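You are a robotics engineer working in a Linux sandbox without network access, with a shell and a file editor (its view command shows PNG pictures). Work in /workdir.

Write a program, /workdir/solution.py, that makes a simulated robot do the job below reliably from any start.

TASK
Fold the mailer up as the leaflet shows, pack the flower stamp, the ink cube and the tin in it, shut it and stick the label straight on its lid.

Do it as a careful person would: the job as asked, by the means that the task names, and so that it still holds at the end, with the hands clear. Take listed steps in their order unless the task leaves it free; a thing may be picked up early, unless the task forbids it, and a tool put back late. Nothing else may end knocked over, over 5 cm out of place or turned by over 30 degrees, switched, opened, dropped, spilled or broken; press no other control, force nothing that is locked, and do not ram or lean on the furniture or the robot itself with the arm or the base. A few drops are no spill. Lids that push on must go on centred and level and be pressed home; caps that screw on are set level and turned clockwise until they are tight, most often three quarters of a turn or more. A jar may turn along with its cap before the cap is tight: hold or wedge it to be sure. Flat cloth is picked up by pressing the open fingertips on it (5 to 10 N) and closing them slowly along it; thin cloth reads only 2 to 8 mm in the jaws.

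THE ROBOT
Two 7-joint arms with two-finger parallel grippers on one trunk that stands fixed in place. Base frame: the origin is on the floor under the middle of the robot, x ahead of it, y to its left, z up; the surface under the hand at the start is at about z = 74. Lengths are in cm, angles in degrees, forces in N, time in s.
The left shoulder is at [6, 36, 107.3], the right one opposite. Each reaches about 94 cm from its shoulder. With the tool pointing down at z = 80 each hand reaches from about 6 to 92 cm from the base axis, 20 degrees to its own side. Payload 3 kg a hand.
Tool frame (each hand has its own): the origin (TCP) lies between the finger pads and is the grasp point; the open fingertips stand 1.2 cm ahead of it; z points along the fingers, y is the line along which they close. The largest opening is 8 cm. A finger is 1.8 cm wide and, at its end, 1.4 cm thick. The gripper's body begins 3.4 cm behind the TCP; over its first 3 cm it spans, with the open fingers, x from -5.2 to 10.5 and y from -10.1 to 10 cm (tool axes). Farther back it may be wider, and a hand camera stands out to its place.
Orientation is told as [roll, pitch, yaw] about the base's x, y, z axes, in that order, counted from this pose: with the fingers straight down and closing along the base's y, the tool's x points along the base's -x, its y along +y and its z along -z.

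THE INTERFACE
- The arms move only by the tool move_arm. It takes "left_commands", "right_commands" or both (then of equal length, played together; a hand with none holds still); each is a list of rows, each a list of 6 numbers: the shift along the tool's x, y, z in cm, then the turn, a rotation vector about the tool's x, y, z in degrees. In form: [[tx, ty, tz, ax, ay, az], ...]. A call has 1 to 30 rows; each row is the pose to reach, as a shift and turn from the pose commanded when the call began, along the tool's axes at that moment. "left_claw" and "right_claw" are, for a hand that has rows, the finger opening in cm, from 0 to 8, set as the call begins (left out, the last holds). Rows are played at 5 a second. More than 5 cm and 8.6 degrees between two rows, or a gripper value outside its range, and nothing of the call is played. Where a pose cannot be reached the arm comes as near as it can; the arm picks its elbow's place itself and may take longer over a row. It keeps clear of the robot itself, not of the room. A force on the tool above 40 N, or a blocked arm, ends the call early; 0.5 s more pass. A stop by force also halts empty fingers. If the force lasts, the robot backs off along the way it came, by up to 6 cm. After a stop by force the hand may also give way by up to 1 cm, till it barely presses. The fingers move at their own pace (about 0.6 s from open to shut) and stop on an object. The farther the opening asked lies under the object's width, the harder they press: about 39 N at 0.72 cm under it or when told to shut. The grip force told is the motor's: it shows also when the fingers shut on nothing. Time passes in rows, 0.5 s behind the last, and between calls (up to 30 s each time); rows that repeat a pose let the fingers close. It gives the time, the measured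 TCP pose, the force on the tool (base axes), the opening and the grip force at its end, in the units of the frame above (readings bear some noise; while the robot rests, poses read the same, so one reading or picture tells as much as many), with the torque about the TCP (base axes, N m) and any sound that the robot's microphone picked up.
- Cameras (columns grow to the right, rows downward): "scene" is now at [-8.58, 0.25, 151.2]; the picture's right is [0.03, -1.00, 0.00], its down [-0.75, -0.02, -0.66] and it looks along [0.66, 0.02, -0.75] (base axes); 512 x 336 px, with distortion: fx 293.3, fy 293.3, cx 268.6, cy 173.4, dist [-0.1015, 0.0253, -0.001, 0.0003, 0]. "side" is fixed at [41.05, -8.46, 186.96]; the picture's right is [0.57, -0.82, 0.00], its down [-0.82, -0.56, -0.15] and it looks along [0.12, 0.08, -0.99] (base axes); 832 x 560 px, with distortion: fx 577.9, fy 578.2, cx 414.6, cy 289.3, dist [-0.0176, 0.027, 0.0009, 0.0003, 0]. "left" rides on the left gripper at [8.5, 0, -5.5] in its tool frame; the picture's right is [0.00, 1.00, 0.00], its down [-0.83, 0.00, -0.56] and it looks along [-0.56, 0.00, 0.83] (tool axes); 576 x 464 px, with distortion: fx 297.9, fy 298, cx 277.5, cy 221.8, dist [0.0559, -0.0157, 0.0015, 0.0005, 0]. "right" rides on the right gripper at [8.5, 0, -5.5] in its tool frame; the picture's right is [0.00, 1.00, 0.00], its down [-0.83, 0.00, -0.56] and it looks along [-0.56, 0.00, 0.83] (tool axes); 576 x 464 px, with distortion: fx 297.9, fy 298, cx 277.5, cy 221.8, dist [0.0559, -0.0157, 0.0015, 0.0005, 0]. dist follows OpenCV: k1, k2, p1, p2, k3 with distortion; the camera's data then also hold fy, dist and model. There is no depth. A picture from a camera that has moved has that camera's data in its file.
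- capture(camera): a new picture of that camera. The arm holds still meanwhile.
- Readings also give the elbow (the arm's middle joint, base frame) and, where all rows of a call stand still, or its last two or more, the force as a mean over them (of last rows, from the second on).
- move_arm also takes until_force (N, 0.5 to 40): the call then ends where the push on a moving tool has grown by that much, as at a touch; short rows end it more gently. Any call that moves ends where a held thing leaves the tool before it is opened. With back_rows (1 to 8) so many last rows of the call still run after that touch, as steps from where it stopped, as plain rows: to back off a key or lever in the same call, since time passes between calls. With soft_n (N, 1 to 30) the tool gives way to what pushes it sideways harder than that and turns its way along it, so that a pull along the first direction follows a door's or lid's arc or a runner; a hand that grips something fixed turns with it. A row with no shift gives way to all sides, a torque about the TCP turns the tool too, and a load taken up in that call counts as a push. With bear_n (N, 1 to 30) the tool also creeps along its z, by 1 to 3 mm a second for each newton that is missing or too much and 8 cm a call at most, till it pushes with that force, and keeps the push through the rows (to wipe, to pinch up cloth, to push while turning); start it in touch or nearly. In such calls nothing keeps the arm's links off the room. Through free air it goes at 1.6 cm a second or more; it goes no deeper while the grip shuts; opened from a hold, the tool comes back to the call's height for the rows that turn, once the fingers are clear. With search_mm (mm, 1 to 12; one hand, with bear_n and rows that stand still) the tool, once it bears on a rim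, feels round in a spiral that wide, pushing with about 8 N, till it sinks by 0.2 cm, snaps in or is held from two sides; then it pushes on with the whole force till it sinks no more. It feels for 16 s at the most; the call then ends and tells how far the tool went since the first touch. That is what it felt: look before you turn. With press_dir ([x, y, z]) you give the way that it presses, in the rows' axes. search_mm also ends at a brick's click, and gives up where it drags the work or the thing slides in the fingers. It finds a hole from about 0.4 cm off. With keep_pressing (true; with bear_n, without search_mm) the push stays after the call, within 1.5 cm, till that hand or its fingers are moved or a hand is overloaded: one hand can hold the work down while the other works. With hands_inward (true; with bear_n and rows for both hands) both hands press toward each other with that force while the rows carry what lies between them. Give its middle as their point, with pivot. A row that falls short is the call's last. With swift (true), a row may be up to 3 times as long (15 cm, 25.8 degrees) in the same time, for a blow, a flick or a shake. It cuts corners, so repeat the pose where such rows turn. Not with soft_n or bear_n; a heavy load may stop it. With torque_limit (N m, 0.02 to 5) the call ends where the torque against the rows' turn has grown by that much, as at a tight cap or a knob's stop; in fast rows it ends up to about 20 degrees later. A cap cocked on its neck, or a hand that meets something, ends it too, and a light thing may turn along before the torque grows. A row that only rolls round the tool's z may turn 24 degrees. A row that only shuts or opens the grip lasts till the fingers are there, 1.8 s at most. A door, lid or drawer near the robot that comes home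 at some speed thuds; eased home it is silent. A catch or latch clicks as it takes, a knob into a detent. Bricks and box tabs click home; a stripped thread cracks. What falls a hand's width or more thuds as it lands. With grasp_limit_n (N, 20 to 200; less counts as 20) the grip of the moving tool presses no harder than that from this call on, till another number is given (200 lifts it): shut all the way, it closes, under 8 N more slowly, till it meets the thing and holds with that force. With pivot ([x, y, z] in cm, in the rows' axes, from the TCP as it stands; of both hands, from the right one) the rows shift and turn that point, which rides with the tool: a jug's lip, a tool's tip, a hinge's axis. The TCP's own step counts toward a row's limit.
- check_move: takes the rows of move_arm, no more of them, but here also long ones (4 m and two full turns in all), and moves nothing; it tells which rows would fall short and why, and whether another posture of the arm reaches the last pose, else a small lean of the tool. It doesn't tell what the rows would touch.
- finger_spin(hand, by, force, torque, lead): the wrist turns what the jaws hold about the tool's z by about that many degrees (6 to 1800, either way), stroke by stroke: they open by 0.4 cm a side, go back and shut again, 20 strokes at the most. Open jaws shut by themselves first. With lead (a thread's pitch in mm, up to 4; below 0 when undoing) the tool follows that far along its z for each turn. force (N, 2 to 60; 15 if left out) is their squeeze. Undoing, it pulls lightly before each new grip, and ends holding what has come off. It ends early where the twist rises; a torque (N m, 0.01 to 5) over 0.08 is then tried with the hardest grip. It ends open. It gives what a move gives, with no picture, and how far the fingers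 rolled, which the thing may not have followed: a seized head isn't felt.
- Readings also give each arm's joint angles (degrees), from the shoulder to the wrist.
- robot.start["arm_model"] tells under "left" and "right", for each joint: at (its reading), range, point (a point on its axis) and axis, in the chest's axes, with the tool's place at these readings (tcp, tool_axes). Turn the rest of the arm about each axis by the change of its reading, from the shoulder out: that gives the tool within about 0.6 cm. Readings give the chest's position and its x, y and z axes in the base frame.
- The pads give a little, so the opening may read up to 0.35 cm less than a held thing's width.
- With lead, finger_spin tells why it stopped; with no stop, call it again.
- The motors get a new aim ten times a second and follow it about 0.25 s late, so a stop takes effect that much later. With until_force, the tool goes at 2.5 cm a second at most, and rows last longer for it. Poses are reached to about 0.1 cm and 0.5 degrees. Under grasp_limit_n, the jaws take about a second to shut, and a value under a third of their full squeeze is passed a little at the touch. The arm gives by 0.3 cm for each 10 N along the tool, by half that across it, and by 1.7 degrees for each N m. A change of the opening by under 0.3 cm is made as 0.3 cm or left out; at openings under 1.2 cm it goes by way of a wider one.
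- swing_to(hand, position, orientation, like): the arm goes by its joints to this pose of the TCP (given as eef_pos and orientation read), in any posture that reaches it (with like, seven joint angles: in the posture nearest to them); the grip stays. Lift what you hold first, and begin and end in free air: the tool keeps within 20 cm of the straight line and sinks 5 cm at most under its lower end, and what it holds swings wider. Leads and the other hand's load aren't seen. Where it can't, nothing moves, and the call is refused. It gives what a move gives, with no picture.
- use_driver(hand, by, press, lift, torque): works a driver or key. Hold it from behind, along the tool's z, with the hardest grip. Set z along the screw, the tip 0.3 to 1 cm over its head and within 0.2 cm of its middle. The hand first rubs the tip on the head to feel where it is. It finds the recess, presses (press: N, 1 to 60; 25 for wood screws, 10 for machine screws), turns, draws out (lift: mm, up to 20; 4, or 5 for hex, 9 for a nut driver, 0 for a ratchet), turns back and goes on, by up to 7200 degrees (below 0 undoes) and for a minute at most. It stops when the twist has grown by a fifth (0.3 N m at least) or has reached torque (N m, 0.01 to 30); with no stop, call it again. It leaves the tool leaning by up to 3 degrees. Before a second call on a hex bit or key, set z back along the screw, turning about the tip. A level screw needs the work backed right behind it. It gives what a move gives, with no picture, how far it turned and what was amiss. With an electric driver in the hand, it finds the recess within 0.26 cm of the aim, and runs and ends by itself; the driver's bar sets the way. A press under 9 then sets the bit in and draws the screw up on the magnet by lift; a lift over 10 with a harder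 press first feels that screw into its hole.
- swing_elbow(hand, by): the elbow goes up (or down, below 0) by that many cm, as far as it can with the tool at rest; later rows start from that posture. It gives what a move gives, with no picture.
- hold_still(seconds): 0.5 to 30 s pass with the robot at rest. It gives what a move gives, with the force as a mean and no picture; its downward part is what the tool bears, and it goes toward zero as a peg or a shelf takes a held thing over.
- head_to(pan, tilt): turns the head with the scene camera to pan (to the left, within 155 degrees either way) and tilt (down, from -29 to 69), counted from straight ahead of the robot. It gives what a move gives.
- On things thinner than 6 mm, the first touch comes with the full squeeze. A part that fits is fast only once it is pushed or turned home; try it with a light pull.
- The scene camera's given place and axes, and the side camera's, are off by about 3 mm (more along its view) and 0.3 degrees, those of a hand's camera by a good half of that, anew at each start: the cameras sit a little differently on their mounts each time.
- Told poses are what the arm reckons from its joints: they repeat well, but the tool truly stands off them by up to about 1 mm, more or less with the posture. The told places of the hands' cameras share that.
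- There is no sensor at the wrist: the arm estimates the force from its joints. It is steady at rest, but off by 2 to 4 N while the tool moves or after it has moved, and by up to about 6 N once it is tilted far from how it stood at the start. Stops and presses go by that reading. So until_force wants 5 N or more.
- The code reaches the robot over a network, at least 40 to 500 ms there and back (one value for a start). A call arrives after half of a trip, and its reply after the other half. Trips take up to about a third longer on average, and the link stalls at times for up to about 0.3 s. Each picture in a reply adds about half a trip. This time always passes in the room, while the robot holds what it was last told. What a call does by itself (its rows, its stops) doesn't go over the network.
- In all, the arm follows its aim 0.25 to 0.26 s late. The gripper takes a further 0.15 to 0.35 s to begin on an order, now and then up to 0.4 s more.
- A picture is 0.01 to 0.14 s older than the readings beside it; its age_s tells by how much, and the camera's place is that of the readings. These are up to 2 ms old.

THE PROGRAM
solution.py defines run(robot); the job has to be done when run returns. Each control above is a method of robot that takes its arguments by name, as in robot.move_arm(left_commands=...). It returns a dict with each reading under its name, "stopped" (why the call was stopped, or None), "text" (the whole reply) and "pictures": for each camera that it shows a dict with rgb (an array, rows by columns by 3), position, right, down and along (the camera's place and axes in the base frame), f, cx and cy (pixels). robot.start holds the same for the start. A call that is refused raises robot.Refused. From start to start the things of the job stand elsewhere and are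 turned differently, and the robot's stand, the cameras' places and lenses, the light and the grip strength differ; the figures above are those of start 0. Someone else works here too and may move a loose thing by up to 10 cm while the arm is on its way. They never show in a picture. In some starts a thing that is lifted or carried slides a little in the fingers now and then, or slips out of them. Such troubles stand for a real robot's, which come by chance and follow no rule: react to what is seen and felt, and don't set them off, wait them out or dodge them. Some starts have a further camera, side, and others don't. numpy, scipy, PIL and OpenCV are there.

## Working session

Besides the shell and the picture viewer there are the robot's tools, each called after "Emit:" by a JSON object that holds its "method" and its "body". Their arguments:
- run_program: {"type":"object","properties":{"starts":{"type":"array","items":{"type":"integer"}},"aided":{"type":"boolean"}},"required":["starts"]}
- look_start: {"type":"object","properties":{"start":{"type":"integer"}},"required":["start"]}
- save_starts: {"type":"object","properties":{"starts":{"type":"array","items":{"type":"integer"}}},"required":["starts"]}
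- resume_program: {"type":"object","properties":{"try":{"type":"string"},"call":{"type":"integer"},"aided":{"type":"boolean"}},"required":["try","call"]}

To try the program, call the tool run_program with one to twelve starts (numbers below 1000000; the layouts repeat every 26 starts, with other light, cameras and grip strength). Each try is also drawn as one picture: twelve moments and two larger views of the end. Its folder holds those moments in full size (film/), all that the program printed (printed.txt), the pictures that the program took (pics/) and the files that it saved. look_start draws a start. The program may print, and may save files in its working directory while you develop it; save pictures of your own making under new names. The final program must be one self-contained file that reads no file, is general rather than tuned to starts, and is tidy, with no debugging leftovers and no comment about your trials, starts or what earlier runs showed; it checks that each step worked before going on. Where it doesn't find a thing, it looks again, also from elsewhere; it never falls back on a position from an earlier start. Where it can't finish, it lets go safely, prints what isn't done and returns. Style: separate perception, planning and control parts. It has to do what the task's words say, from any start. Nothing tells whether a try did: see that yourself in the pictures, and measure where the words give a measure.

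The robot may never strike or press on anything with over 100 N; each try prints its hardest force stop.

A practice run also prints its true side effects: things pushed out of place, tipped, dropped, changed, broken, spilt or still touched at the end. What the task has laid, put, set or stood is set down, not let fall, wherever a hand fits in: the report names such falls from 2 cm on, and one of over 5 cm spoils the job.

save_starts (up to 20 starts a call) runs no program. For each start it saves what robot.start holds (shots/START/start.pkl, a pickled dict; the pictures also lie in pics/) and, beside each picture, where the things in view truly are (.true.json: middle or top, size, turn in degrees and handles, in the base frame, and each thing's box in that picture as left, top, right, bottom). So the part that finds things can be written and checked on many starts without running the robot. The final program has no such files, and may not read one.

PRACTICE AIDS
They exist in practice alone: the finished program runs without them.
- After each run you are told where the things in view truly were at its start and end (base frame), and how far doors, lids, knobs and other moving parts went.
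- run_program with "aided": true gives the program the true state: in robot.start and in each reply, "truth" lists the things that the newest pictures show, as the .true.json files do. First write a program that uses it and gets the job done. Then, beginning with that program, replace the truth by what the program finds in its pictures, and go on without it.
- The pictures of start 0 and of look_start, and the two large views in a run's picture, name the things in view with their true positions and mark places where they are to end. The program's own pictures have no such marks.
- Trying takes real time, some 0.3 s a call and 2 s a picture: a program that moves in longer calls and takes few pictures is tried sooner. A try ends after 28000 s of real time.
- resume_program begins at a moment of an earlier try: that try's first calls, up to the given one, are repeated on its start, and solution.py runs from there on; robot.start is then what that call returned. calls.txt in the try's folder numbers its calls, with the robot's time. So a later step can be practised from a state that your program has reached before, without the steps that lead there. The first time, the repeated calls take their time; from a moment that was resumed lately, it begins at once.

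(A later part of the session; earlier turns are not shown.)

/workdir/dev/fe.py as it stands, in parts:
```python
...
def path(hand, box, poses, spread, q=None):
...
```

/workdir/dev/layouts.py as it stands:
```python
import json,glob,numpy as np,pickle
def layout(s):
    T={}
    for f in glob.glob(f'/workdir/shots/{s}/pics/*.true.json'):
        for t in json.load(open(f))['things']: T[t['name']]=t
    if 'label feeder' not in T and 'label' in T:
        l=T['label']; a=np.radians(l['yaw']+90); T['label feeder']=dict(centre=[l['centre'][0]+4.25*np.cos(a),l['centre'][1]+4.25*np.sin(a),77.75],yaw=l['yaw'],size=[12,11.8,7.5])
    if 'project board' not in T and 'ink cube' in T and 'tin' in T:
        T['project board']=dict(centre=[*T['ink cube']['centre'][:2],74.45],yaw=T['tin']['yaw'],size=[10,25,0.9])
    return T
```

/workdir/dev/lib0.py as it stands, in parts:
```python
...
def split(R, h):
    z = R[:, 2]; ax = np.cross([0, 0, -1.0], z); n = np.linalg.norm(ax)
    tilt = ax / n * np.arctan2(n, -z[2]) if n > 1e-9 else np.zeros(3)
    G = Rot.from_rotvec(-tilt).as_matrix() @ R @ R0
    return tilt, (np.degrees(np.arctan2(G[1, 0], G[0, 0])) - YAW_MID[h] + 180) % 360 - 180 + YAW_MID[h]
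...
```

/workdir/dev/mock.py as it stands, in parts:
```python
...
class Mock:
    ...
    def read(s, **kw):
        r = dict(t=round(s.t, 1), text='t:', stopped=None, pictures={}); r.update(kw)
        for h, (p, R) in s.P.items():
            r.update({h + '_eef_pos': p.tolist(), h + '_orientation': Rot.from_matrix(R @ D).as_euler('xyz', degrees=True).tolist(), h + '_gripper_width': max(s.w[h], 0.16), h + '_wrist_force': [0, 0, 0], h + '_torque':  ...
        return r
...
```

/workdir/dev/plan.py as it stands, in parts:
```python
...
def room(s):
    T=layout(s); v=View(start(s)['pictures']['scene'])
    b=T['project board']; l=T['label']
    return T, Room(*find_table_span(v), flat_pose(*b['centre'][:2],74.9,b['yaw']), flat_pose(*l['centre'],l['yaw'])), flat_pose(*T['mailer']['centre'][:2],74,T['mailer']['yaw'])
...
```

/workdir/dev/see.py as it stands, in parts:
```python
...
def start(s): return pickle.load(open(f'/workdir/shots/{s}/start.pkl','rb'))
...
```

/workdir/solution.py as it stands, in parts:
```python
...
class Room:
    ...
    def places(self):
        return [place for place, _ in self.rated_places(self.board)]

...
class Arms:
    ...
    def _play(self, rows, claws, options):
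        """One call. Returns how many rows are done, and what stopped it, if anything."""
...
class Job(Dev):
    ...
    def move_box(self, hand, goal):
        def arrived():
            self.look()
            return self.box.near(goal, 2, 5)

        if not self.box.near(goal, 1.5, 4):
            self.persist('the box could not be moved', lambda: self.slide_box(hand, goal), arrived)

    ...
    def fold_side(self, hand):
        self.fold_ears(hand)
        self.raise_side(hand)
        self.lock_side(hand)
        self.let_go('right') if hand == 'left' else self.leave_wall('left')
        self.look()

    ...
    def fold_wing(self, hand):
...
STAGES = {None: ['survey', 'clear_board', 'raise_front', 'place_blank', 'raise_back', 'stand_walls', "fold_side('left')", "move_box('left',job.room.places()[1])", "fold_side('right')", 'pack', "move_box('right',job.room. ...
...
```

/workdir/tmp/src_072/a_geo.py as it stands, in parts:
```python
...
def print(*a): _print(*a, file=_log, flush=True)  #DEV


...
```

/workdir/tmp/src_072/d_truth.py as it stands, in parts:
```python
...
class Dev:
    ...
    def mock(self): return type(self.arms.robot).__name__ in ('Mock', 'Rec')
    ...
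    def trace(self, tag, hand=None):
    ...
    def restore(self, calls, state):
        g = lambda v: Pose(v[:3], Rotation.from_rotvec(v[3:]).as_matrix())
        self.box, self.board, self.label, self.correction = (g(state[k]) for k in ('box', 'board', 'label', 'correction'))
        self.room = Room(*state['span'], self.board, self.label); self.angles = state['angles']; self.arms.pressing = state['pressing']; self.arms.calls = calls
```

```bash
cd /workdir && python3 - <<'E'
import sys; sys.path.insert(0,'dev'); from sub import sub
sub('c_ctrl', "            done, stop = self._play(rows[:30], claws or {}, options)\n", "            if getattr(self, 'hook', 0) and len(rows) > self.chunk and not options: self._play(rows[:self.chunk], claws or {}, options); self.hook(list(ways)[0]); rows = rows[self.chunk:]; continue  #DEV\n            done, stop = self._play(rows[:30], claws or {}, options)\n            getattr(self, 'hook', 0) and self.hook(list(ways)[0])  #DEV\n")
E
cat >> src/d_truth.py <<'E'
    def verbose(self, chunk=30):
        self.arms.chunk = chunk; self.arms.hook = chunk and (lambda hand: self.trace(f'  c{self.arms.calls}', hand))
E
cat > build <<'E'
#!/usr/bin/env python3
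import sys; sys.path.insert(0, '/workdir/dev')
from layouts import layout
S = {None: []}; keys = [None]
for a in sys.argv[1:]:
    if a[0] == '<':     # <run_start:call,run_start:call  following stages apply to these resumed moments
        keys = []
        for b in a[1:].split(','):
            run, call = b.split(':'); st = [x for x in map(eval, open(f'/workdir/runs/{run}/states.txt')) if x[0] == int(call)][-1]
            t = [float(l.split()[1]) for l in open(f'/workdir/runs/{run}/calls.txt') if l.split()[0] == call][0]
            keys.append(t); S.setdefault(t, [f'!job.restore({st[0]}, {st[2]})'])
    elif a[0] == '@': keys = [int(n) for n in a[1:].split(',')]
    else:
        for k in keys: S.setdefault(k, []).extend("survey clear_board raise_front place_blank raise_back stand_walls fold_side('left') move_box('left',job.room.places()[1]) fold_side('right') pack move_box('right',job.room.places()[1]) fold_wing('right') fold_wing('left') shut_lid stick_label".split() if a == 'all' else [a])
C = {n: [*layout(n)['mailer']['centre'][:2], layout(n)['mailer']['yaw']] for n in S if type(n) is int}
open('/workdir/solution.py', 'w').write(''.join(open(f'/workdir/src/{f}.py').read() for f in 'a_geo b_blank bb_see bc_plan bd_poses c_ctrl d_truth e_job z_run'.split()) + f'STAGES = {S}\nCENTRES = {C}\n')
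E
python3 - <<'E'
import sys; sys.path.insert(0,'/workdir/dev'); from sub import sub
sub('z_run', "        for stage in stages:\n", "        if not job.mock() and robot.start['t'] > 1: stages = STAGES[min((k for k in STAGES if type(k) is float), key=lambda k: abs(k - robot.start['t']))]\n        for stage in stages:\n")
E
for s in 134 138 149 151 153 146 144 132; do echo $s $(grep "^==" runs/072_start$s/log.txt | sed -E 's/== //; s/,job.*call/ call/; s/ call /:/' | tail -9); done; cat src/bb_see.py | sed -n 1,150p
```

```text
134 clear_board:10 raise_front:10 place_blank:30 raise_back:41 stand_walls:61 fold_side('left'):87 move_box('left':158 fold_side('right'):165 end:308
138 fold_side('left'):85 move_box('left':157 fold_side('right'):164 pack:228 move_box('right':282 fold_wing('right'):289 fold_wing('left'):306 shut_lid:335 end:414
149 move_box('left':174 fold_side('right'):181 pack:246 move_box('right':326 fold_wing('right'):333 fold_wing('left'):367 shut_lid:401 stick_label:430 end:476
151 fold_side('left'):86 move_box('left':157 fold_side('right'):164 pack:258 move_box('right':313 fold_wing('right'):320 fold_wing('left'):337 shut_lid:355 end:447
153 raise_back:58 stand_walls:77 fold_side('left'):102 move_box('left':176 !job.provoke=1:183 fold_side('right'):183 pack:247 shut:303 end:426
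146 move_box('left':177 fold_side('right'):184 pack:248 move_box('right':303 fold_wing('right'):310 fold_wing('left'):327 shut_lid:345 stick_label:374 end:399
144 move_box('left':158 fold_side('right'):165 pack:235 move_box('right':290 fold_wing('right'):297 fold_wing('left'):314 shut_lid:332 stick_label:361 end:402
132 fold_side('left'):85 move_box('left':156 fold_side('right'):163 pack:232 move_box('right':280 fold_wing('right'):280 fold_wing('left'):296 shut_lid:314 end:394


# ---------------------------------------------------------------------------
# Perception
# ---------------------------------------------------------------------------

TABLE = 74.0
BOARD_TOP = TABLE + 0.9
LABEL_HEIGHT = TABLE + 7.5
BOARD_SIZE, FEEDER_SIZE, LABEL_SIZE, STAMP_SIZE = (10.0, 25.0), (12.0, 11.8), (5.6, 8.0), (5.0, 3.2)
FEEDER_BEHIND = 4.25        # from the label's middle to the feeder's
Fit = namedtuple('Fit', 'box angles mismatch')
GOOD_FIT, POOR_FIT = 0.15, 0.25
PINK, BLUE, GREY = vec(17, 30), vec(-35, 42), vec(-12, 23)      # hues against the table's wood


def ramp(values, low, high):
    return np.clip((values - low) / (high - low), 0, 1)


class View:
    """A picture without lens distortion, in tones that don't depend on the light:
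    redness, blueness and brightness, each in per cent over the table's wood."""

    def __init__(self, picture, correction=Pose()):
        left, _, right = np.linalg.svd(np.column_stack([picture['right'], picture['down'], picture['along']]))
        self.pose = Pose(picture['position'], left @ right) @ correction
        self.lens = np.array([[picture['f'], 0, picture['cx']], [0, picture.get('fy', picture['f']), picture['cy']], [0, 0, 1.0]])
        rgb = cv2.undistort(np.float32(picture['rgb']), self.lens, np.float64(picture.get('dist', np.zeros(5))))
        self.rgb = rgb  #DEV
        red, green, blue = np.moveaxis(100 * np.log(cv2.GaussianBlur(rgb, (0, 0), 0.6) + 4), -1, 0)
        self.tones = np.dstack([red - green, blue - green, green])
        table = self.from_above(TABLE, (58, 0), (30, 70), 0.5)[0].reshape(-1, 3)
        wood = table[(table[:, 0] - table[:, 1] > 20) & (table[:, 0] + table[:, 1] < 5) & (table[:, 2] > 400)]
        if len(wood) < 50:
            raise Trouble('the table is not in view')
        self.tones -= np.median(wood, axis=0)

    def pixels(self, points, pose=None):
        local = (pose or self.pose).inverse() @ points
        return (local / np.maximum(local[..., 2:], 0.1) @ self.lens.T)[..., :2]

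    def from_above(self, height, middle, reach, grain):
        """The tones on a level plane, rows along x and columns along y, and the cells' places."""
        xs, ys = (m + np.arange(-r, r, grain) for m, r in zip(middle, np.broadcast_to(reach, 2)))
        places = np.dstack(np.meshgrid(xs, ys, indexing='ij'))
        pixels = np.float32(self.pixels(np.dstack([places, np.full(places.shape[:2], height)])))
        return cv2.remap(self.tones, pixels, None, cv2.INTER_LINEAR, borderValue=(0, 0, -300)), places


def hue_near(tones, hue, tolerance):
    return np.linalg.norm(tones[..., :2] - hue, axis=-1) < tolerance


def card_and_wood(tones):
    """How far each tone is card rather than wood, and whether it is one of the two at all."""
    share = tones[..., :2] @ PINK / (PINK @ PINK)
    astray = tones[..., :2] @ unit((-PINK[1], PINK[0]))
    shade = np.maximum(-tones[..., 2], 0)       # in the shade the card turns redder
    known = (astray < 11) & (astray > -18 - 0.1 * shade) & (shade < 160)
    return np.float32(ramp(share, 0.2, 0.8)), cv2.erode(np.float32(known), np.ones((3, 3)))


def largest_patch(mask):
    count, labels, stats, _ = cv2.connectedComponentsWithStats(np.uint8(mask))
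    return labels == 1 + stats[1:, cv2.CC_STAT_AREA].argmax() if count > 1 else np.zeros_like(mask, bool)


def rectangle(size, middle=(0, 0)):
    return lambda x, y: (abs(x - middle[0]) < size[0] / 2) & (abs(y - middle[1]) < size[1] / 2)


def disc(radius):
    return lambda x, y: np.hypot(x, y) < radius


def best_match(feature, places, inside, around, reach, yaws):
    """Where, and turned how, the feature stands out most within one shape against a larger one.
    Returns the contrast, the place and the yaw."""
    grain = places[1, 0, 0] - places[0, 0, 0]
    ticks = np.arange(-round(reach / grain), round(reach / grain) + 1) * grain
    cells = np.dstack(np.meshgrid(ticks, ticks, indexing='ij'))
    found = []
    for yaw in yaws:
        local = np.moveaxis(cells @ turn(Z, yaw)[:2, :2], -1, 0)
        core, rim = inside(*local), around(*local) & ~inside(*local)
        contrast = cv2.filter2D(np.float32(feature), -1, np.float32(core / core.sum() - rim / rim.sum()),
                                borderType=cv2.BORDER_REPLICATE)
        found.append((contrast.max(), places[np.unravel_index(contrast.argmax(), contrast.shape)], yaw))
    return max(found, key=lambda match: match[0])


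def find_table_span(scene):
    """The x of the table's front edge, and that of the leaflet's foot."""
    tones, places = scene.from_above(TABLE, (62, 0), (47, 40), 0.5)
    xs, (card, known) = places[:, 0, 0], card_and_wood(tones)
    top = np.mean((known > 0) & (tones[..., 2] > -30 - 20 * card), axis=1)
    edge = xs[np.argmax(cv2.blur(top, (1, 9)).ravel() > 0.55)]
    paper = cv2.erode(np.uint8(hue_near(tones, GREY, 10) & (tones[..., 2] > -15)), np.ones((3, 3)))
    wide = (paper.sum(axis=1) > 20) & (xs > edge + 42)
    return edge, xs[np.argmax(wide)] - 1.5 if wide.any() else xs[-1]


def find_board(scene):
    tones, places = scene.from_above(BOARD_TOP, (57, 25), (35, 45), 0.4)
    contrast, place, yaw = best_match(hue_near(tones, BLUE, 14), places, rectangle(BOARD_SIZE),
                                      rectangle(np.add(BOARD_SIZE, 4)), 17, range(0, 180, 4))
    return flat_pose(*place, BOARD_TOP, yaw) if contrast > 0.3 else None


def find_fed_label(scene):
    """The label on its dark feeder, its y pointing away from its free end."""
    tones, places = scene.from_above(LABEL_HEIGHT, (57, -35), 33, 0.3)
    contrast, place, yaw = best_match(np.clip(tones[..., 2], -60, 40), places, rectangle(LABEL_SIZE),
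                                      rectangle((10, 10), (0, FEEDER_BEHIND)), 11, range(-150, -29, 4))
    return flat_pose(*place, LABEL_HEIGHT, yaw) if contrast > 50 else None


def find_label(view, near):
    """The label's exact pose, seen from close by."""
    tones, places = view.from_above(near.p[2], near.p[:2], 8, 0.05)
    paper = cv2.morphologyEx(np.uint8(hue_near(tones, GREY, 13) & (tones[..., 2] > 0)), cv2.MORPH_CLOSE, np.ones((9, 9)))
    contrast, place, yaw = best_match(paper, places, rectangle(LABEL_SIZE), rectangle(np.add(LABEL_SIZE, 1)), 6,
                                      near.yaw + np.arange(-12, 12.1, 0.5))
    return flat_pose(*place, near.p[2], yaw) if contrast > 0.6 else None


def find_item(view, name, near, reach):
    """The pose of a thing's top, looked for round a point at the height of that top."""
    tones, places = view.from_above(near[2], near[:2], reach, 0.1)
    red, blue, bright = np.moveaxis(tones, -1, 0)
    if name == 'tin':
        white = hue_near(tones, GREY, 15) & (bright > -45)
        match = best_match(white, places, disc(1.7), disc(2.8), 3, [0])
    elif name == 'ink cube':
        purple = (blue > 54) & (blue > red + 35) & (red > -10) & (bright > -180)
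        match = best_match(purple, places, rectangle((3.4, 3.4)), rectangle((4.4, 4.4)), 3.3, range(0, 90, 2))
    else:
        petals = (red > 33) & (blue > 0) & (blue < red + 20) & (bright > -180)
        match = best_match(petals, places, disc(1.1), disc(1.6), 2, [0])
    contrast, place, yaw = match
    if contrast < 0.36:
        return None
    if name == 'flower stamp':
        yaw = max(range(0, 180, 2), key=lambda yaw: edge_strength(view, flat_pose(*place, near[2], yaw), STAMP_SIZE))
    return flat_pose(*place, near[2], yaw)


def edge_strength(view, pose, size):
    """How sharply the tones change across the outline of a level rectangle."""
```

```bash
cd /workdir && ./build '<072_start138:306' '!job.verbose(4)' "hold_wall('right')" '<072_start149:333' "hold_wall('left')" '!job.verbose(4)' "sweep_wing('right')" '<072_start151:355' "hold_wall('right')" '!job.verbose(2)' fold_tuck
```

```text
(no output)
```

Emit:
{"method": "resume_program", "body": {"try": "072_start138", "call": 306, "aided": true}}

```text
start 138: the program ran to its end; ended at 666 s after 5 calls; force stops 1, the hardest at 40 N; side effects: none; picture: runs/073_start138/film.png
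truly, at the start (base frame, cm): mailer middle [49.5, -3.4, 74.1], turned -72.0 degrees; flower stamp middle [41.0, 23.3, 75.8], turned 99.0 degrees; mailer inside top [49.8, -3.3, 74.2], turned -72.0 degrees; ink cube middle [49.3, 24.0, 75.8], turned 89.0 degrees; tin middle [57.6, 24.8, 75.7], turned 95.0 degrees; label middle [58.1, -37.4, 81.5], turned -94.0 degrees; project board middle [49.3, 24.0, 74.4], turned 95.0 degrees; mailer right back ear middle [61.2, -11.1, 74.1], turned to 0.0 degrees (shut 90.0, open 0.0); mailer right lid wing middle [69.6, -7.5, 74.1], turned to 0.0 degrees (shut 90.0, open 0.0); mailer right inner wall middle [55.1, -20.8, 74.1], turned to 0.0 degrees (shut 90.0, open 0.0); mailer right wall top middle [54.1, -17.7, 74.1], turned to 0.0 degrees (shut 90.0, open 0.0); mailer right outer wall middle [53.0, -14.5, 74.1], turned to -0.0 degrees (shut 90.0, open 0.0); label feeder middle [62.4, -37.7, 77.7], turned -94.0 degrees; leaflet middle [93.7, -11.4, 87.3], turned -99.0 degrees; mailer left inner wall middle [43.9, 14.0, 74.1], turned to 0.0 degrees (shut 90.0, open 0.0); mailer back wall middle [58.0, -0.7, 74.1], turned to -0.0 degrees (shut 90.0, open 0.0)
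truly, at the end (base frame, cm): mailer middle [38.5, -5.6, 74.1], turned -109.0 degrees; flower stamp middle [44.8, -4.1, 75.2], turned 89.0 degrees; mailer inside top [38.9, -5.8, 74.2], turned -109.0 degrees; ink cube middle [45.0, 1.9, 75.1], turned 92.0 degrees; tin middle [57.4, 24.9, 75.7], turned 93.0 degrees; label middle [58.1, -37.4, 81.5], turned -94.0 degrees; mailer back wall middle [47.0, -8.5, 74.5], turned to 7.1 degrees (shut 90.0, open 0.0); mailer front wall middle [32.7, -3.7, 77.2], turned to 85.1 degrees (shut 90.0, open 0.0); mailer left back ear middle [50.3, 1.9, 74.5], turned to 0.2 degrees (shut 90.0, open 0.0); mailer left outer wall middle [42.3, 5.4, 74.1], turned to 0.3 degrees (shut 90.0, open 0.0); mailer left front ear middle [36.2, 6.7, 77.0], turned to -1.0 degrees (shut 90.0, open 0.0); mailer right back ear middle [43.4, -18.8, 74.5], turned to 0.2 degrees (shut 90.0, open 0.0); mailer lid middle [55.3, -11.3, 75.6], turned to -0.1 degrees (shut 90.0, open 0.0); mailer right outer wall middle [34.8, -16.7, 74.1], turned to 0.1 degrees (shut 90.0, open 0.0); mailer left wall top middle [43.3, 8.6, 74.1], turned to -0.3 degrees (shut 90.0, open 0.0); mailer right front ear middle [29.2, -14.1, 77.0], turned to -0.7 degrees (shut 90.0, open 0.0)
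truly, parts that move: mailer right back ear turns from 90 (shut) to 0 (open) degrees: 0 at the start, -0.3 to 0.4 on the way, 0.2 at the end; mailer right lid wing turns from 90 (shut) to 0 (open) degrees: 0 at the start, -1.1 to 10.2 on the way, 0.1 at the end; mailer right inner wall turns from 90 (shut) to 0 (open) degrees: 0 at the start, -0.1 to 0 on the way, -0.1 at the end; mailer right wall top turns from 90 (shut) to 0 (open) degrees: 0 at the start, -0.1 to 0 on the way, -0.1 at the end; mailer right outer wall turns from 90 (shut) to 0 (open) degrees: -0 at the start, -0.3 to 0.4 on the way, 0.1 at the end; mailer left inner wall turns from 90 (shut) to 0 (open) degrees: 0 at the start, -0.5 to 0.8 on the way, -0.3 at the end; mailer back wall turns from 90 (shut) to 0 (open) degrees: -0 at the start, -0 to 112.5 on the way, 7.1 at the end; mailer right front ear turns from 90 (shut) to 0 (open) degrees: -0 at the start, -11.4 to -0 on the way, -0.7 at the end
```

Emit:
{"method": "resume_program", "body": {"try": "072_start151", "call": 355, "aided": true}}

```text
start 151: the program ran to its end; ended at 780 s after 3 calls; force stops 2, the hardest at 40 N; side effects: none; picture: runs/074_start151/film.png
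truly, at the start (base frame, cm): mailer middle [49.6, -4.2, 74.1], turned -116.0 degrees; flower stamp middle [71.8, 29.5, 75.8], turned -80.0 degrees; mailer inside top [50.0, -4.4, 74.2], turned -116.0 degrees; ink cube middle [63.6, 28.6, 75.8], turned -90.0 degrees; tin middle [55.3, 27.8, 75.7], turned -84.0 degrees; label middle [55.9, -31.4, 81.5], turned -108.0 degrees; mailer back wall middle [57.6, -8.2, 74.1], turned to -0.0 degrees (shut 90.0, open 0.0); mailer right back ear middle [52.6, -17.9, 74.1], turned to 0.0 degrees (shut 90.0, open 0.0); mailer lid middle [65.5, -12.2, 74.1], turned to 0.0 degrees (shut 90.0, open 0.0); mailer right lid wing middle [61.2, -21.3, 74.1], turned to 0.0 degrees (shut 90.0, open 0.0); project board middle [63.6, 28.6, 74.4], turned -84.0 degrees; mailer right outer wall middle [44.4, -14.7, 74.1], turned to -0.0 degrees (shut 90.0, open 0.0); label feeder middle [60.0, -32.7, 77.7], turned -108.0 degrees; mailer right wall top middle [42.9, -17.7, 74.1], turned to 0.0 degrees (shut 90.0, open 0.0); mailer left back ear middle [62.4, 1.6, 74.1], turned to 0.0 degrees (shut 90.0, open 0.0); mailer left inner wall middle [57.8, 12.2, 74.1], turned to 0.0 degrees (shut 90.0, open 0.0)
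truly, at the end (base frame, cm): mailer middle [45.5, 2.9, 74.1], turned -81.0 degrees; flower stamp middle [42.7, 0.2, 75.1], turned -90.0 degrees; mailer inside top [45.9, 3.0, 74.2], turned -81.0 degrees; ink cube middle [44.5, 5.8, 75.1], turned -89.0 degrees; tin middle [48.2, 2.9, 75.0], turned -44.0 degrees; label middle [55.9, -31.4, 81.5], turned -108.0 degrees; mailer front wall middle [39.6, 2.0, 77.2], turned to 87.1 degrees (shut 90.0, open 0.0); mailer right front ear middle [43.4, -5.9, 77.2], turned to 89.4 degrees (shut 90.0, open 0.0); mailer right back ear middle [50.0, -4.8, 77.0], turned to 89.7 degrees (shut 90.0, open 0.0); mailer back wall middle [51.3, 3.8, 77.2], turned to 90.1 degrees (shut 90.0, open 0.0); mailer lid middle [51.3, 3.8, 86.0], turned to -0.1 degrees (shut 90.0, open 0.0); mailer right outer wall middle [47.3, -8.2, 75.7], turned to 31.8 degrees (shut 90.0, open 0.0); mailer left wall top middle [44.2, 11.2, 80.3], turned to 86.1 degrees (shut 90.0, open 0.0); mailer left front ear middle [40.8, 10.6, 77.2], turned to 89.5 degrees (shut 90.0, open 0.0); mailer left inner wall middle [44.2, 10.9, 77.3], turned to 93.2 degrees (shut 90.0, open 0.0); mailer left outer wall middle [44.1, 11.4, 77.2], turned to 89.6 degrees (shut 90.0, open 0.0)
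truly, parts that move: mailer back wall turns from 90 (shut) to 0 (open) degrees: -0 at the start, -0 to 146 on the way, 90.1 at the end; mailer right back ear turns from 90 (shut) to 0 (open) degrees: 0 at the start, -11.4 to 154 on the way, 89.7 at the end; mailer lid turns from 90 (shut) to 0 (open) degrees: 0 at the start, -3.3 to 2.5 on the way, -0.1 at the end; mailer right lid wing turns from 90 (shut) to 0 (open) degrees: 0 at the start, -1.8 to 0.1 on the way, -0.3 at the end; mailer right outer wall turns from 90 (shut) to 0 (open) degrees: -0 at the start, -6.7 to 90.4 on the way, 31.8 at the end; mailer right wall top turns from 90 (shut) to 0 (open) degrees: 0 at the start, -1.9 to 11.5 on the way, 1.2 at the end; mailer left back ear turns from 90 (shut) to 0 (open) degrees: 0 at the start, -11.4 to 153.3 on the way, 89.5 at the end; mailer left inner wall turns from 90 (shut) to 0 (open) degrees: 0 at the start, 0 to 136.5 on the way, 93.2 at the end
```

```bash
cd /workdir; ls -lt --time-style=full-iso runs | head -4
```

```text
total 592
drwxr-xr-x 4 agent agent 4096 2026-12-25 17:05:52.390696740 +0000 074_start151
drwxr-xr-x 4 agent agent 4096 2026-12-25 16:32:25.154600782 +0000 073_start138
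drwxr-xr-x 4 agent agent 4096 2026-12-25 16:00:16.358508573 +0000 072_start149
```

```bash
cd /workdir && cat > tmp/sw.py <<'E'
import re,glob,collections
rows=collections.defaultdict(list)
for d in sorted(glob.glob('runs/07[02]_start*')):
    calls=[(int(l.split()[0]),float(l.split()[1]),l.split()[3]) for l in open(d+'/calls.txt') if l[0].isdigit()]
    stage=None;k=0
    for l in open(d+'/log.txt'):
        if l.startswith('=='): stage=l[3:].split(' call')[0][:20];k=0
        m=re.match(r'   swung ([\d.]+) (\w) (\S+) (\[.*?\]) (\[.*?\])',l)
        if m:
            t=float(m[1]); i=min(range(len(calls)),key=lambda i:abs(calls[i][1]-t))
            rows[(stage,k,m[2])].append((round(calls[i][1]-calls[i-1][1],1),d[-3:])); k+=1
for k,v in rows.items():
    if len(v)>3: print(k,' '.join(f'{a}' + (f'({b})' if b in('138','149') else '') for a,b in v))
E
python3 tmp/sw.py; python3 -c "import mujoco" 2>&1 | tail -1; cat dev/mock.py | head -120
```

```text
('raise_front', 0, 'r') 3.8 3.8 3.9 3.8 4.6 4.0 3.9 4.2 3.9 4.6 3.9(138) 3.9 4.2 4.5(149) 3.8
('raise_front', 1, 'l') 4.6 3.5 4.3 3.8 3.9 4.2 5.0 4.7 4.5 4.4 4.1(138) 4.5 4.2 4.2(149) 4.2
("fold_side('left')", 0, 'l') 4.2 3.9 4.4 4.4 4.2 4.1 4.4 4.1 4.1 4.2 4.7 4.4 4.2 4.0 3.9 4.1 3.8(138) 4.4 4.8 4.0 4.1 4.2(149) 3.9 4.4
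("fold_side('left')", 1, 'l') 4.0 3.2 3.8 3.6 4.3 3.3 3.1 3.9 3.7 3.9 3.4 3.6 3.4 3.2 3.6 3.9 3.4(138) 3.5 3.7 3.5 5.7 3.4(149) 3.3 4.2
("fold_side('right')", 0, 'r') 3.5 4.3 4.0 3.3 3.6 3.7 4.2 4.5 4.0 3.9 3.9 4.0 4.1 4.2 4.5 4.0(138) 4.3 3.6 4.0 3.7 4.0(149) 3.9 3.5
("fold_side('right')", 1, 'r') 3.2 3.3 3.3 2.7 2.9 3.5 3.3 3.4 3.1 4.0 3.2 3.2 3.3 3.0 3.3 2.9(138) 3.1 2.9 3.1 3.5 3.8(149) 3.0 3.4
("fold_wing('right')", 0, 'r') 3.5 4.3 4.2 3.5 3.9 4.0 4.4 4.3 3.9 3.9 4.1 4.6 3.9(138) 4.7 4.0 4.3 3.9 4.1
("fold_wing('left')", 0, 'r') 3.2 4.0 4.1 3.4 3.1 3.9 4.8 4.9 3.9 4.0 4.2 3.9 4.5 5.2(138) 4.1 3.8 4.2 3.2 3.8(149) 4.1
("fold_wing('left')", 1, 'l') 4.2 4.2 4.6 4.3 4.3 4.7 4.4 4.3 4.1 5.2 4.3 4.4 4.7 4.4(138) 4.5 4.3 4.8 4.1 4.6(149) 4.3
('shut_lid', 0, 'l') 4.4 4.1 5.1 4.2 4.5 4.3 4.6 4.8 4.6 4.4 4.5 4.7 4.4 4.1 4.2(138) 5.0 4.8 4.4 4.4 4.2(149) 4.5
('stick_label', 0, 'r') 3.5 3.4 4.4 4.5 3.5 3.5 3.5 3.3 4.3 3.9 3.4 3.7 3.1 3.8 4.5 4.3(149)
('stick_label', 1, 'l') 5.5 4.8 5.7 5.8 5.4 6.6 4.4 4.8 4.1 3.9 4.9(149)
('stick_label', 2, 'l') 2.2 3.4 2.8 2.9 3.4 3.5 2.9 3.1 5.9 5.3(149)
('stick_label', 3, 'r') 4.7 4.4 4.2 4.9 5.4 5.5 4.3 5.8 6.3 4.3(149)
('stick_label', 4, 'l') 5.4 5.1 5.4 5.2 5.7 4.3
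('raise_front', 0, 'l') 4.6 4.0 4.4 4.4 4.6 3.7 4.3 4.1 3.7
('raise_front', 1, 'r') 4.9 4.5 4.0 4.4 4.1 4.7 4.9 4.0 4.4
('stick_label', 1, 'r') 4.9 3.3 3.5 3.3
('stick_label', 2, 'r') 3.9 5.8 5.9 5.7
('stick_label', 3, 'l') 3.1 2.8 2.9 4.2
('stick_label', 4, 'r') 4.1 5.0 4.5 6.5(149)
"""kinematic stand-in for the robot: reach, arm against arm, hands against the room"""
import sys, os, numpy as np
sys.path.insert(0, '/workdir/dev')
from layouts import layout
from chk import Kin, hand_world, _S, cKDTree, Rot, poly_dist
import pickle
D = np.diag([-1., 1, -1])
def boxdist(P, t, top):
    a = np.radians(t['yaw']); q = (P[:, :2] - t['centre'][:2]) @ np.array([[np.cos(a), -np.sin(a)], [np.sin(a), np.cos(a)]])
    d = np.column_stack([np.abs(q) - np.array(t['size'][:2]) / 2, P[:, 2] - top])
    return np.linalg.norm(np.maximum(d, 0), axis=1) + np.minimum(d.max(1), 0)
class Mock:
    class Refused(Exception): pass
    def __init__(s, n):
        s.start = pickle.load(open(f'/workdir/shots/{n}/start.pkl', 'rb')); s.T = layout(n); s.t = 0; s.tag = ''; s.worst = {}; s.panels = None
        s.K = {h: Kin(s.start['arm_model'][h]) for h in ('left', 'right')}; s.q = {h: s.K[h].at.copy() for h in s.K}
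        s.P = {h: (np.array(s.start[h + '_eef_pos']), Rot.from_euler('xyz', s.start[h + '_orientation'], degrees=True).as_matrix() @ D) for h in s.K}
        s.w = {h: 8.0 for h in s.K}; s.cache = {}; s.segs = {}
    def mark(s, tag, hand):
        s.tag = tag
        if os.environ.get('Q') and hand: print(f'{s.t:.0f} {tag} {hand[0]}', np.int32(s.q[hand]), f'tilt {s.K[hand].tilt(s.q[hand]):.0f}')
    seg = None
    def segment(s, hand, spread):
        f = sys._getframe(2)
        if f.f_code.co_name == 'from_aside': f = f.f_back
        name = f.f_code.co_name
        if name == 'lift_front': name += '.w' if hand == f.f_locals['worker'] else '.h'
        if name == 'crease_ears' and spread == 0: name += '.front'
        if name == 'take_front': name += str(f.f_locals['lean'])
        s.seg = {**(s.seg or {}), hand[0]: name + '.' + hand[0]}
        return float(os.environ.get('TILT', spread)) if spread else 0
    def note(s, what, v):
        k = (s.tag, what)
        if os.environ.get('WHY') and os.environ['WHY'] in what and v < s.worst.get(k, 1e9) and getattr(s, 'job', None) and s.job.box is not None:
            h = 'left' if what[0] == 'l' else 'right'; p, R = s.P[h]; f = sys._getframe(); names = []
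            while f: names.append(f.f_code.co_name); f = f.f_back
            names = [n for n in names[3:] if n not in ('move_arm', '_play', 'move', 'go', 'shift')][:2]
            s.why = {**getattr(s, 'why', {}), k: (v, f"{names} box{s.job.box.p[:2].round(0)} p{(s.job.box.inverse() @ p).round(0)} lean{np.degrees(np.arcsin(-s.job.box.R.T @ R[:, 2]))[:2].round(0)} q{np.int32(s.q[h])}")}
        s.worst[k] = min(s.worst.get(k, 1e9), v)
        if s.seg and (what[1] == '.' or what in ('arms', 'hands')):
            k = (s.seg.get(what[0], '-'), what[2:]) if what[1] == '.' else (s.seg.get('l', '') + '+' + s.seg.get('r', ''), what)
            s.segs[k] = min(s.segs.get(k, (1e9, '')), (v, s.tag))
    def read(s, **kw):
        r = dict(t=round(s.t, 1), text='t:', stopped=None, pictures={}); r.update(kw)
        for h, (p, R) in s.P.items():
            r.update({h + '_eef_pos': p.tolist(), h + '_orientation': Rot.from_matrix(R @ D).as_euler('xyz', degrees=True).tolist(), h + '_gripper_width': max(s.w[h], 0.16), h + '_wrist_force': [0, 0, 0], h + '_torque': [0, 0, 0], h + '_finger_force': 25, h + '_joint angles': s.q[h].tolist()})
        return r
    def check(s, moved):
        for h in s.K:
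            if h in moved or h not in s.cache:
                q0 = s.q[h]; s.q[h], e = s.K[h].track(*s.P[h], q0); s.note(h[0] + '.flip', 3 + s.q[h][5] / 5); s.note(h[0] + '.FOLD', (min(172, 184 + 23 * min(np.sin(np.radians(s.q[h][4])), 0)) - s.q[h][3]) / 4); s.note(h[0] + '.wind', s.q[h][5] / 15 if abs(s.q[h][4]) > 40 else 9); s.note(h[0] + '.speed', (28 - abs(s.q[h] - q0).max()) / 4)
                s.note(h[0] + '.reach', -e + 3 if e > 0.3 else 9); m = np.minimum(s.q[h] - s.K[h].rng[:, 0], s.K[h].rng[:, 1] - s.q[h]); s.note(f'{h[0]}.j{m.argmin() + 1}', m.min() / 2)
                parts = hand_world(*s.P[h], round(s.w[h] * 2) / 2); A = np.vstack([v[::3] for v in parts.values()]); S = s.K[h].spheres(s.q[h]); s.cache[h] = (A, S, cKDTree(A))
                B = np.vstack([v for k, v in parts.items() if k != 'finger']); s.note(h[0] + '.table', B[:, 2].min() - 74 + 1); s.note(h[0] + '.tip', (parts['finger'][:, 2].min() - 74) * 10 + 3)
                for n, top in (('label feeder', 81.6), ('project board', 76.7)):
                    if n in s.T: s.note(h[0] + '.' + n.split()[1], min(boxdist(A, s.T[n], top).min(), (boxdist(S[:, :3], s.T[n], top) - S[:, 3]).min()))
        j = getattr(s, 'job', None)
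        if j and j.box is not None and os.environ.get('PANELS') and j.angles.get('back', 0) > 70:
            key = (j.box.p.tobytes(), repr(j.angles))
            if s.panels is None or s.panels[0] != key:
                pts = []
                for o in s.outlines(j.box, j.angles):
                    for a, b in zip(o, np.roll(o, -1, 0)): pts += [np.linspace(a + (b - a) * t, o.mean(0), 14) for t in np.linspace(0, 1, int(np.linalg.norm(b - a) / 0.5) + 2)]
                s.panels = (key, cKDTree(np.vstack(pts)))
            for h in moved:
                parts = hand_world(*s.P[h], round(s.w[h] * 2) / 2); S = s.cache[h][1]
                s.note(h[0] + '.CARD', min(s.panels[1].query(np.vstack([v for k, v in parts.items() if k != 'finger']), distance_upper_bound=2)[0].min(), (s.panels[1].query(S[:, :3])[0] - S[:, 3]).min() + 1))
        (A, S, TA), (B, U, TB) = s.cache['left'], s.cache['right']
        s.note('arms', min((np.linalg.norm(S[:, None, :3] - U[None, :, :3], axis=2) - S[:, None, 3] - U[None, :, 3]).min(), (TA.query(U[:, :3])[0] - U[:, 3]).min(), (TB.query(S[:, :3])[0] - S[:, 3]).min()))
        s.note('hands', TA.query(B, distance_upper_bound=4)[0].min() + 1)
    def move_arm(s, until_force=None, **kw):
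        rows = {h: kw[h + '_commands'] for h in s.K if h + '_commands' in kw}; P0 = dict(s.P)
        for h in rows: s.w[h] = kw.get(h + '_claw', s.w[h])
        for n in ('tin', 'ink cube', 'flower stamp'):
            for h in rows:
                if kw.get(h + '_claw') == 0 and np.linalg.norm(s.P[h][0] - s.T[n]['centre']) < 1.6: s.w[h] = s.T[n]['size'][0]
        if kw.get('bear_n') == 9 and 'left' in rows:
            d = P0['left'][1] @ np.array(rows['left'][-1][:3])
            for n in ('project board', 'tin', 'ink cube', 'flower stamp'): s.T[n]['centre'] = list(np.add(s.T[n]['centre'], d))
        for k in range(len(next(iter(rows.values())))):
            for h in rows:
                r = np.array(rows[h][k]); p, R = P0[h]; new = (p + R @ r[:3], R @ Rot.from_rotvec(r[3:], degrees=True).as_matrix())
                assert np.linalg.norm(new[0] - s.P[h][0]) <= 5 and np.degrees(Rot.from_matrix(new[1].T @ s.P[h][1]).magnitude()) <= 8.6, (s.tag, 'row too long')
                s.P[h] = new; low = hand_world(*new, round(s.w[h] * 2) / 2)['finger'][:, 2].min()
                if until_force and low < 74.05:
                    s.P[h] = (new[0] + [0, 0, 74.05 - low], new[1]); s.check(rows); s.t += 1
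                    return s.read(stopped='touch', text='t: as was asked')
            s.t += 0.2; s.check(rows)
        s.t += 0.7
        return s.read(stopped='touch', text='t: as was asked') if until_force and until_force < 9 else s.read()
    def swing_to(s, hand, position, orientation, like):
        s.P[hand] = (np.array(position), Rot.from_euler('xyz', orientation, degrees=True).as_matrix() @ D); q = np.array(like, float)
        s.note(hand[0] + '.SWING', 0 if s.P[hand][0][2] < 94 and 'label' not in s.seg.get('r') else 9); s.q[hand], e = s.K[hand].track(*s.P[hand], q); s.q[hand], e = s.K[hand].track(*s.P[hand], s.q[hand]); s.t += 4; s.check([hand])
        return s.read()
    def swing_elbow(s, hand, by):
        K = s.K[hand]; goal = K.fk(s.q[hand])[2][3][2] + by
        for _ in range(200):
            p0, R0, pts, axs = K.fk(s.q[hand]); n = np.linalg.svd(np.vstack([np.cross(axs, p0 - pts).T, 30 * axs.T]))[2][-1]
            best = min((K.track(*s.P[hand], s.q[hand] + d * n)[0] for d in (3, -3)), key=lambda q: abs(K.fk(q)[2][3][2] - goal))
            if abs(K.fk(best)[2][3][2] - goal) > abs(pts[3][2] - goal) - 0.003: break
            s.q[hand] = best
        s.t += 3; s.check([hand])
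        return s.read()
    def hold_still(s, seconds): s.t += seconds + 0.2; return s.read()
    def summary(s, lim=2.0):
        if os.environ.get('WHY'): return ''.join(f'\n   {t}:{w} {v:.1f} {x}' for (t, w), (v, x) in s.why.items() if v < lim)
        return '; '.join(f'{t}:{w} {v:.1f}' for (t, w), v in s.worst.items() if v < lim and 'tip' not in w and not ('board' in w and (t in ('hover', 'gripped', '') or 'board slid' in t)) and not ('feeder' in w and t in ('swung', 'at label') and v > 0.5))
```

```bash
cd /workdir; ls; wc -l src/*.py; cat build
```

```text
L
L2
S
T
build
dev
pics
runs
shots
solution.py
src
start0
tmp
   143 src/a_geo.py
    68 src/b_blank.py
   266 src/bb_see.py
   163 src/bc_plan.py
   318 src/bd_poses.py
   185 src/c_ctrl.py
    72 src/d_truth.py
   889 src/e_job.py
    18 src/z_run.py
  2122 total
#!/usr/bin/env python3
import sys; sys.path.insert(0, '/workdir/dev')
from layouts import layout
S = {None: []}; keys = [None]
for a in sys.argv[1:]:
    if a[0] == '<':     # <run_start:call,run_start:call  following stages apply to these resumed moments
        keys = []
        for b in a[1:].split(','):
            run, call = b.split(':'); st = [x for x in map(eval, open(f'/workdir/runs/{run}/states.txt')) if x[0] == int(call)][-1]
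            t = [float(l.split()[1]) for l in open(f'/workdir/runs/{run}/calls.txt') if l.split()[0] == call][0]
            keys.append(t); S.setdefault(t, [f'!job.restore({st[0]}, {st[2]})'])
    elif a[0] == '@': keys = [int(n) for n in a[1:].split(',')]
    else:
        for k in keys: S.setdefault(k, []).extend("survey clear_board raise_front place_blank raise_back stand_walls fold_side('left') move_box('left',job.room.places()[1]) fold_side('right') pack move_box('right',job.room.places()[1]) fold_wing('right') fold_wing('left') shut_lid stick_label".split() if a == 'all' else [a])
C = {n: [*layout(n)['mailer']['centre'][:2], layout(n)['mailer']['yaw']] for n in S if type(n) is int}
open('/workdir/solution.py', 'w').write(''.join(open(f'/workdir/src/{f}.py').read() for f in 'a_geo b_blank bb_see bc_plan bd_poses c_ctrl d_truth e_job z_run'.split()) + f'STAGES = {S}\nCENTRES = {C}\n')
```

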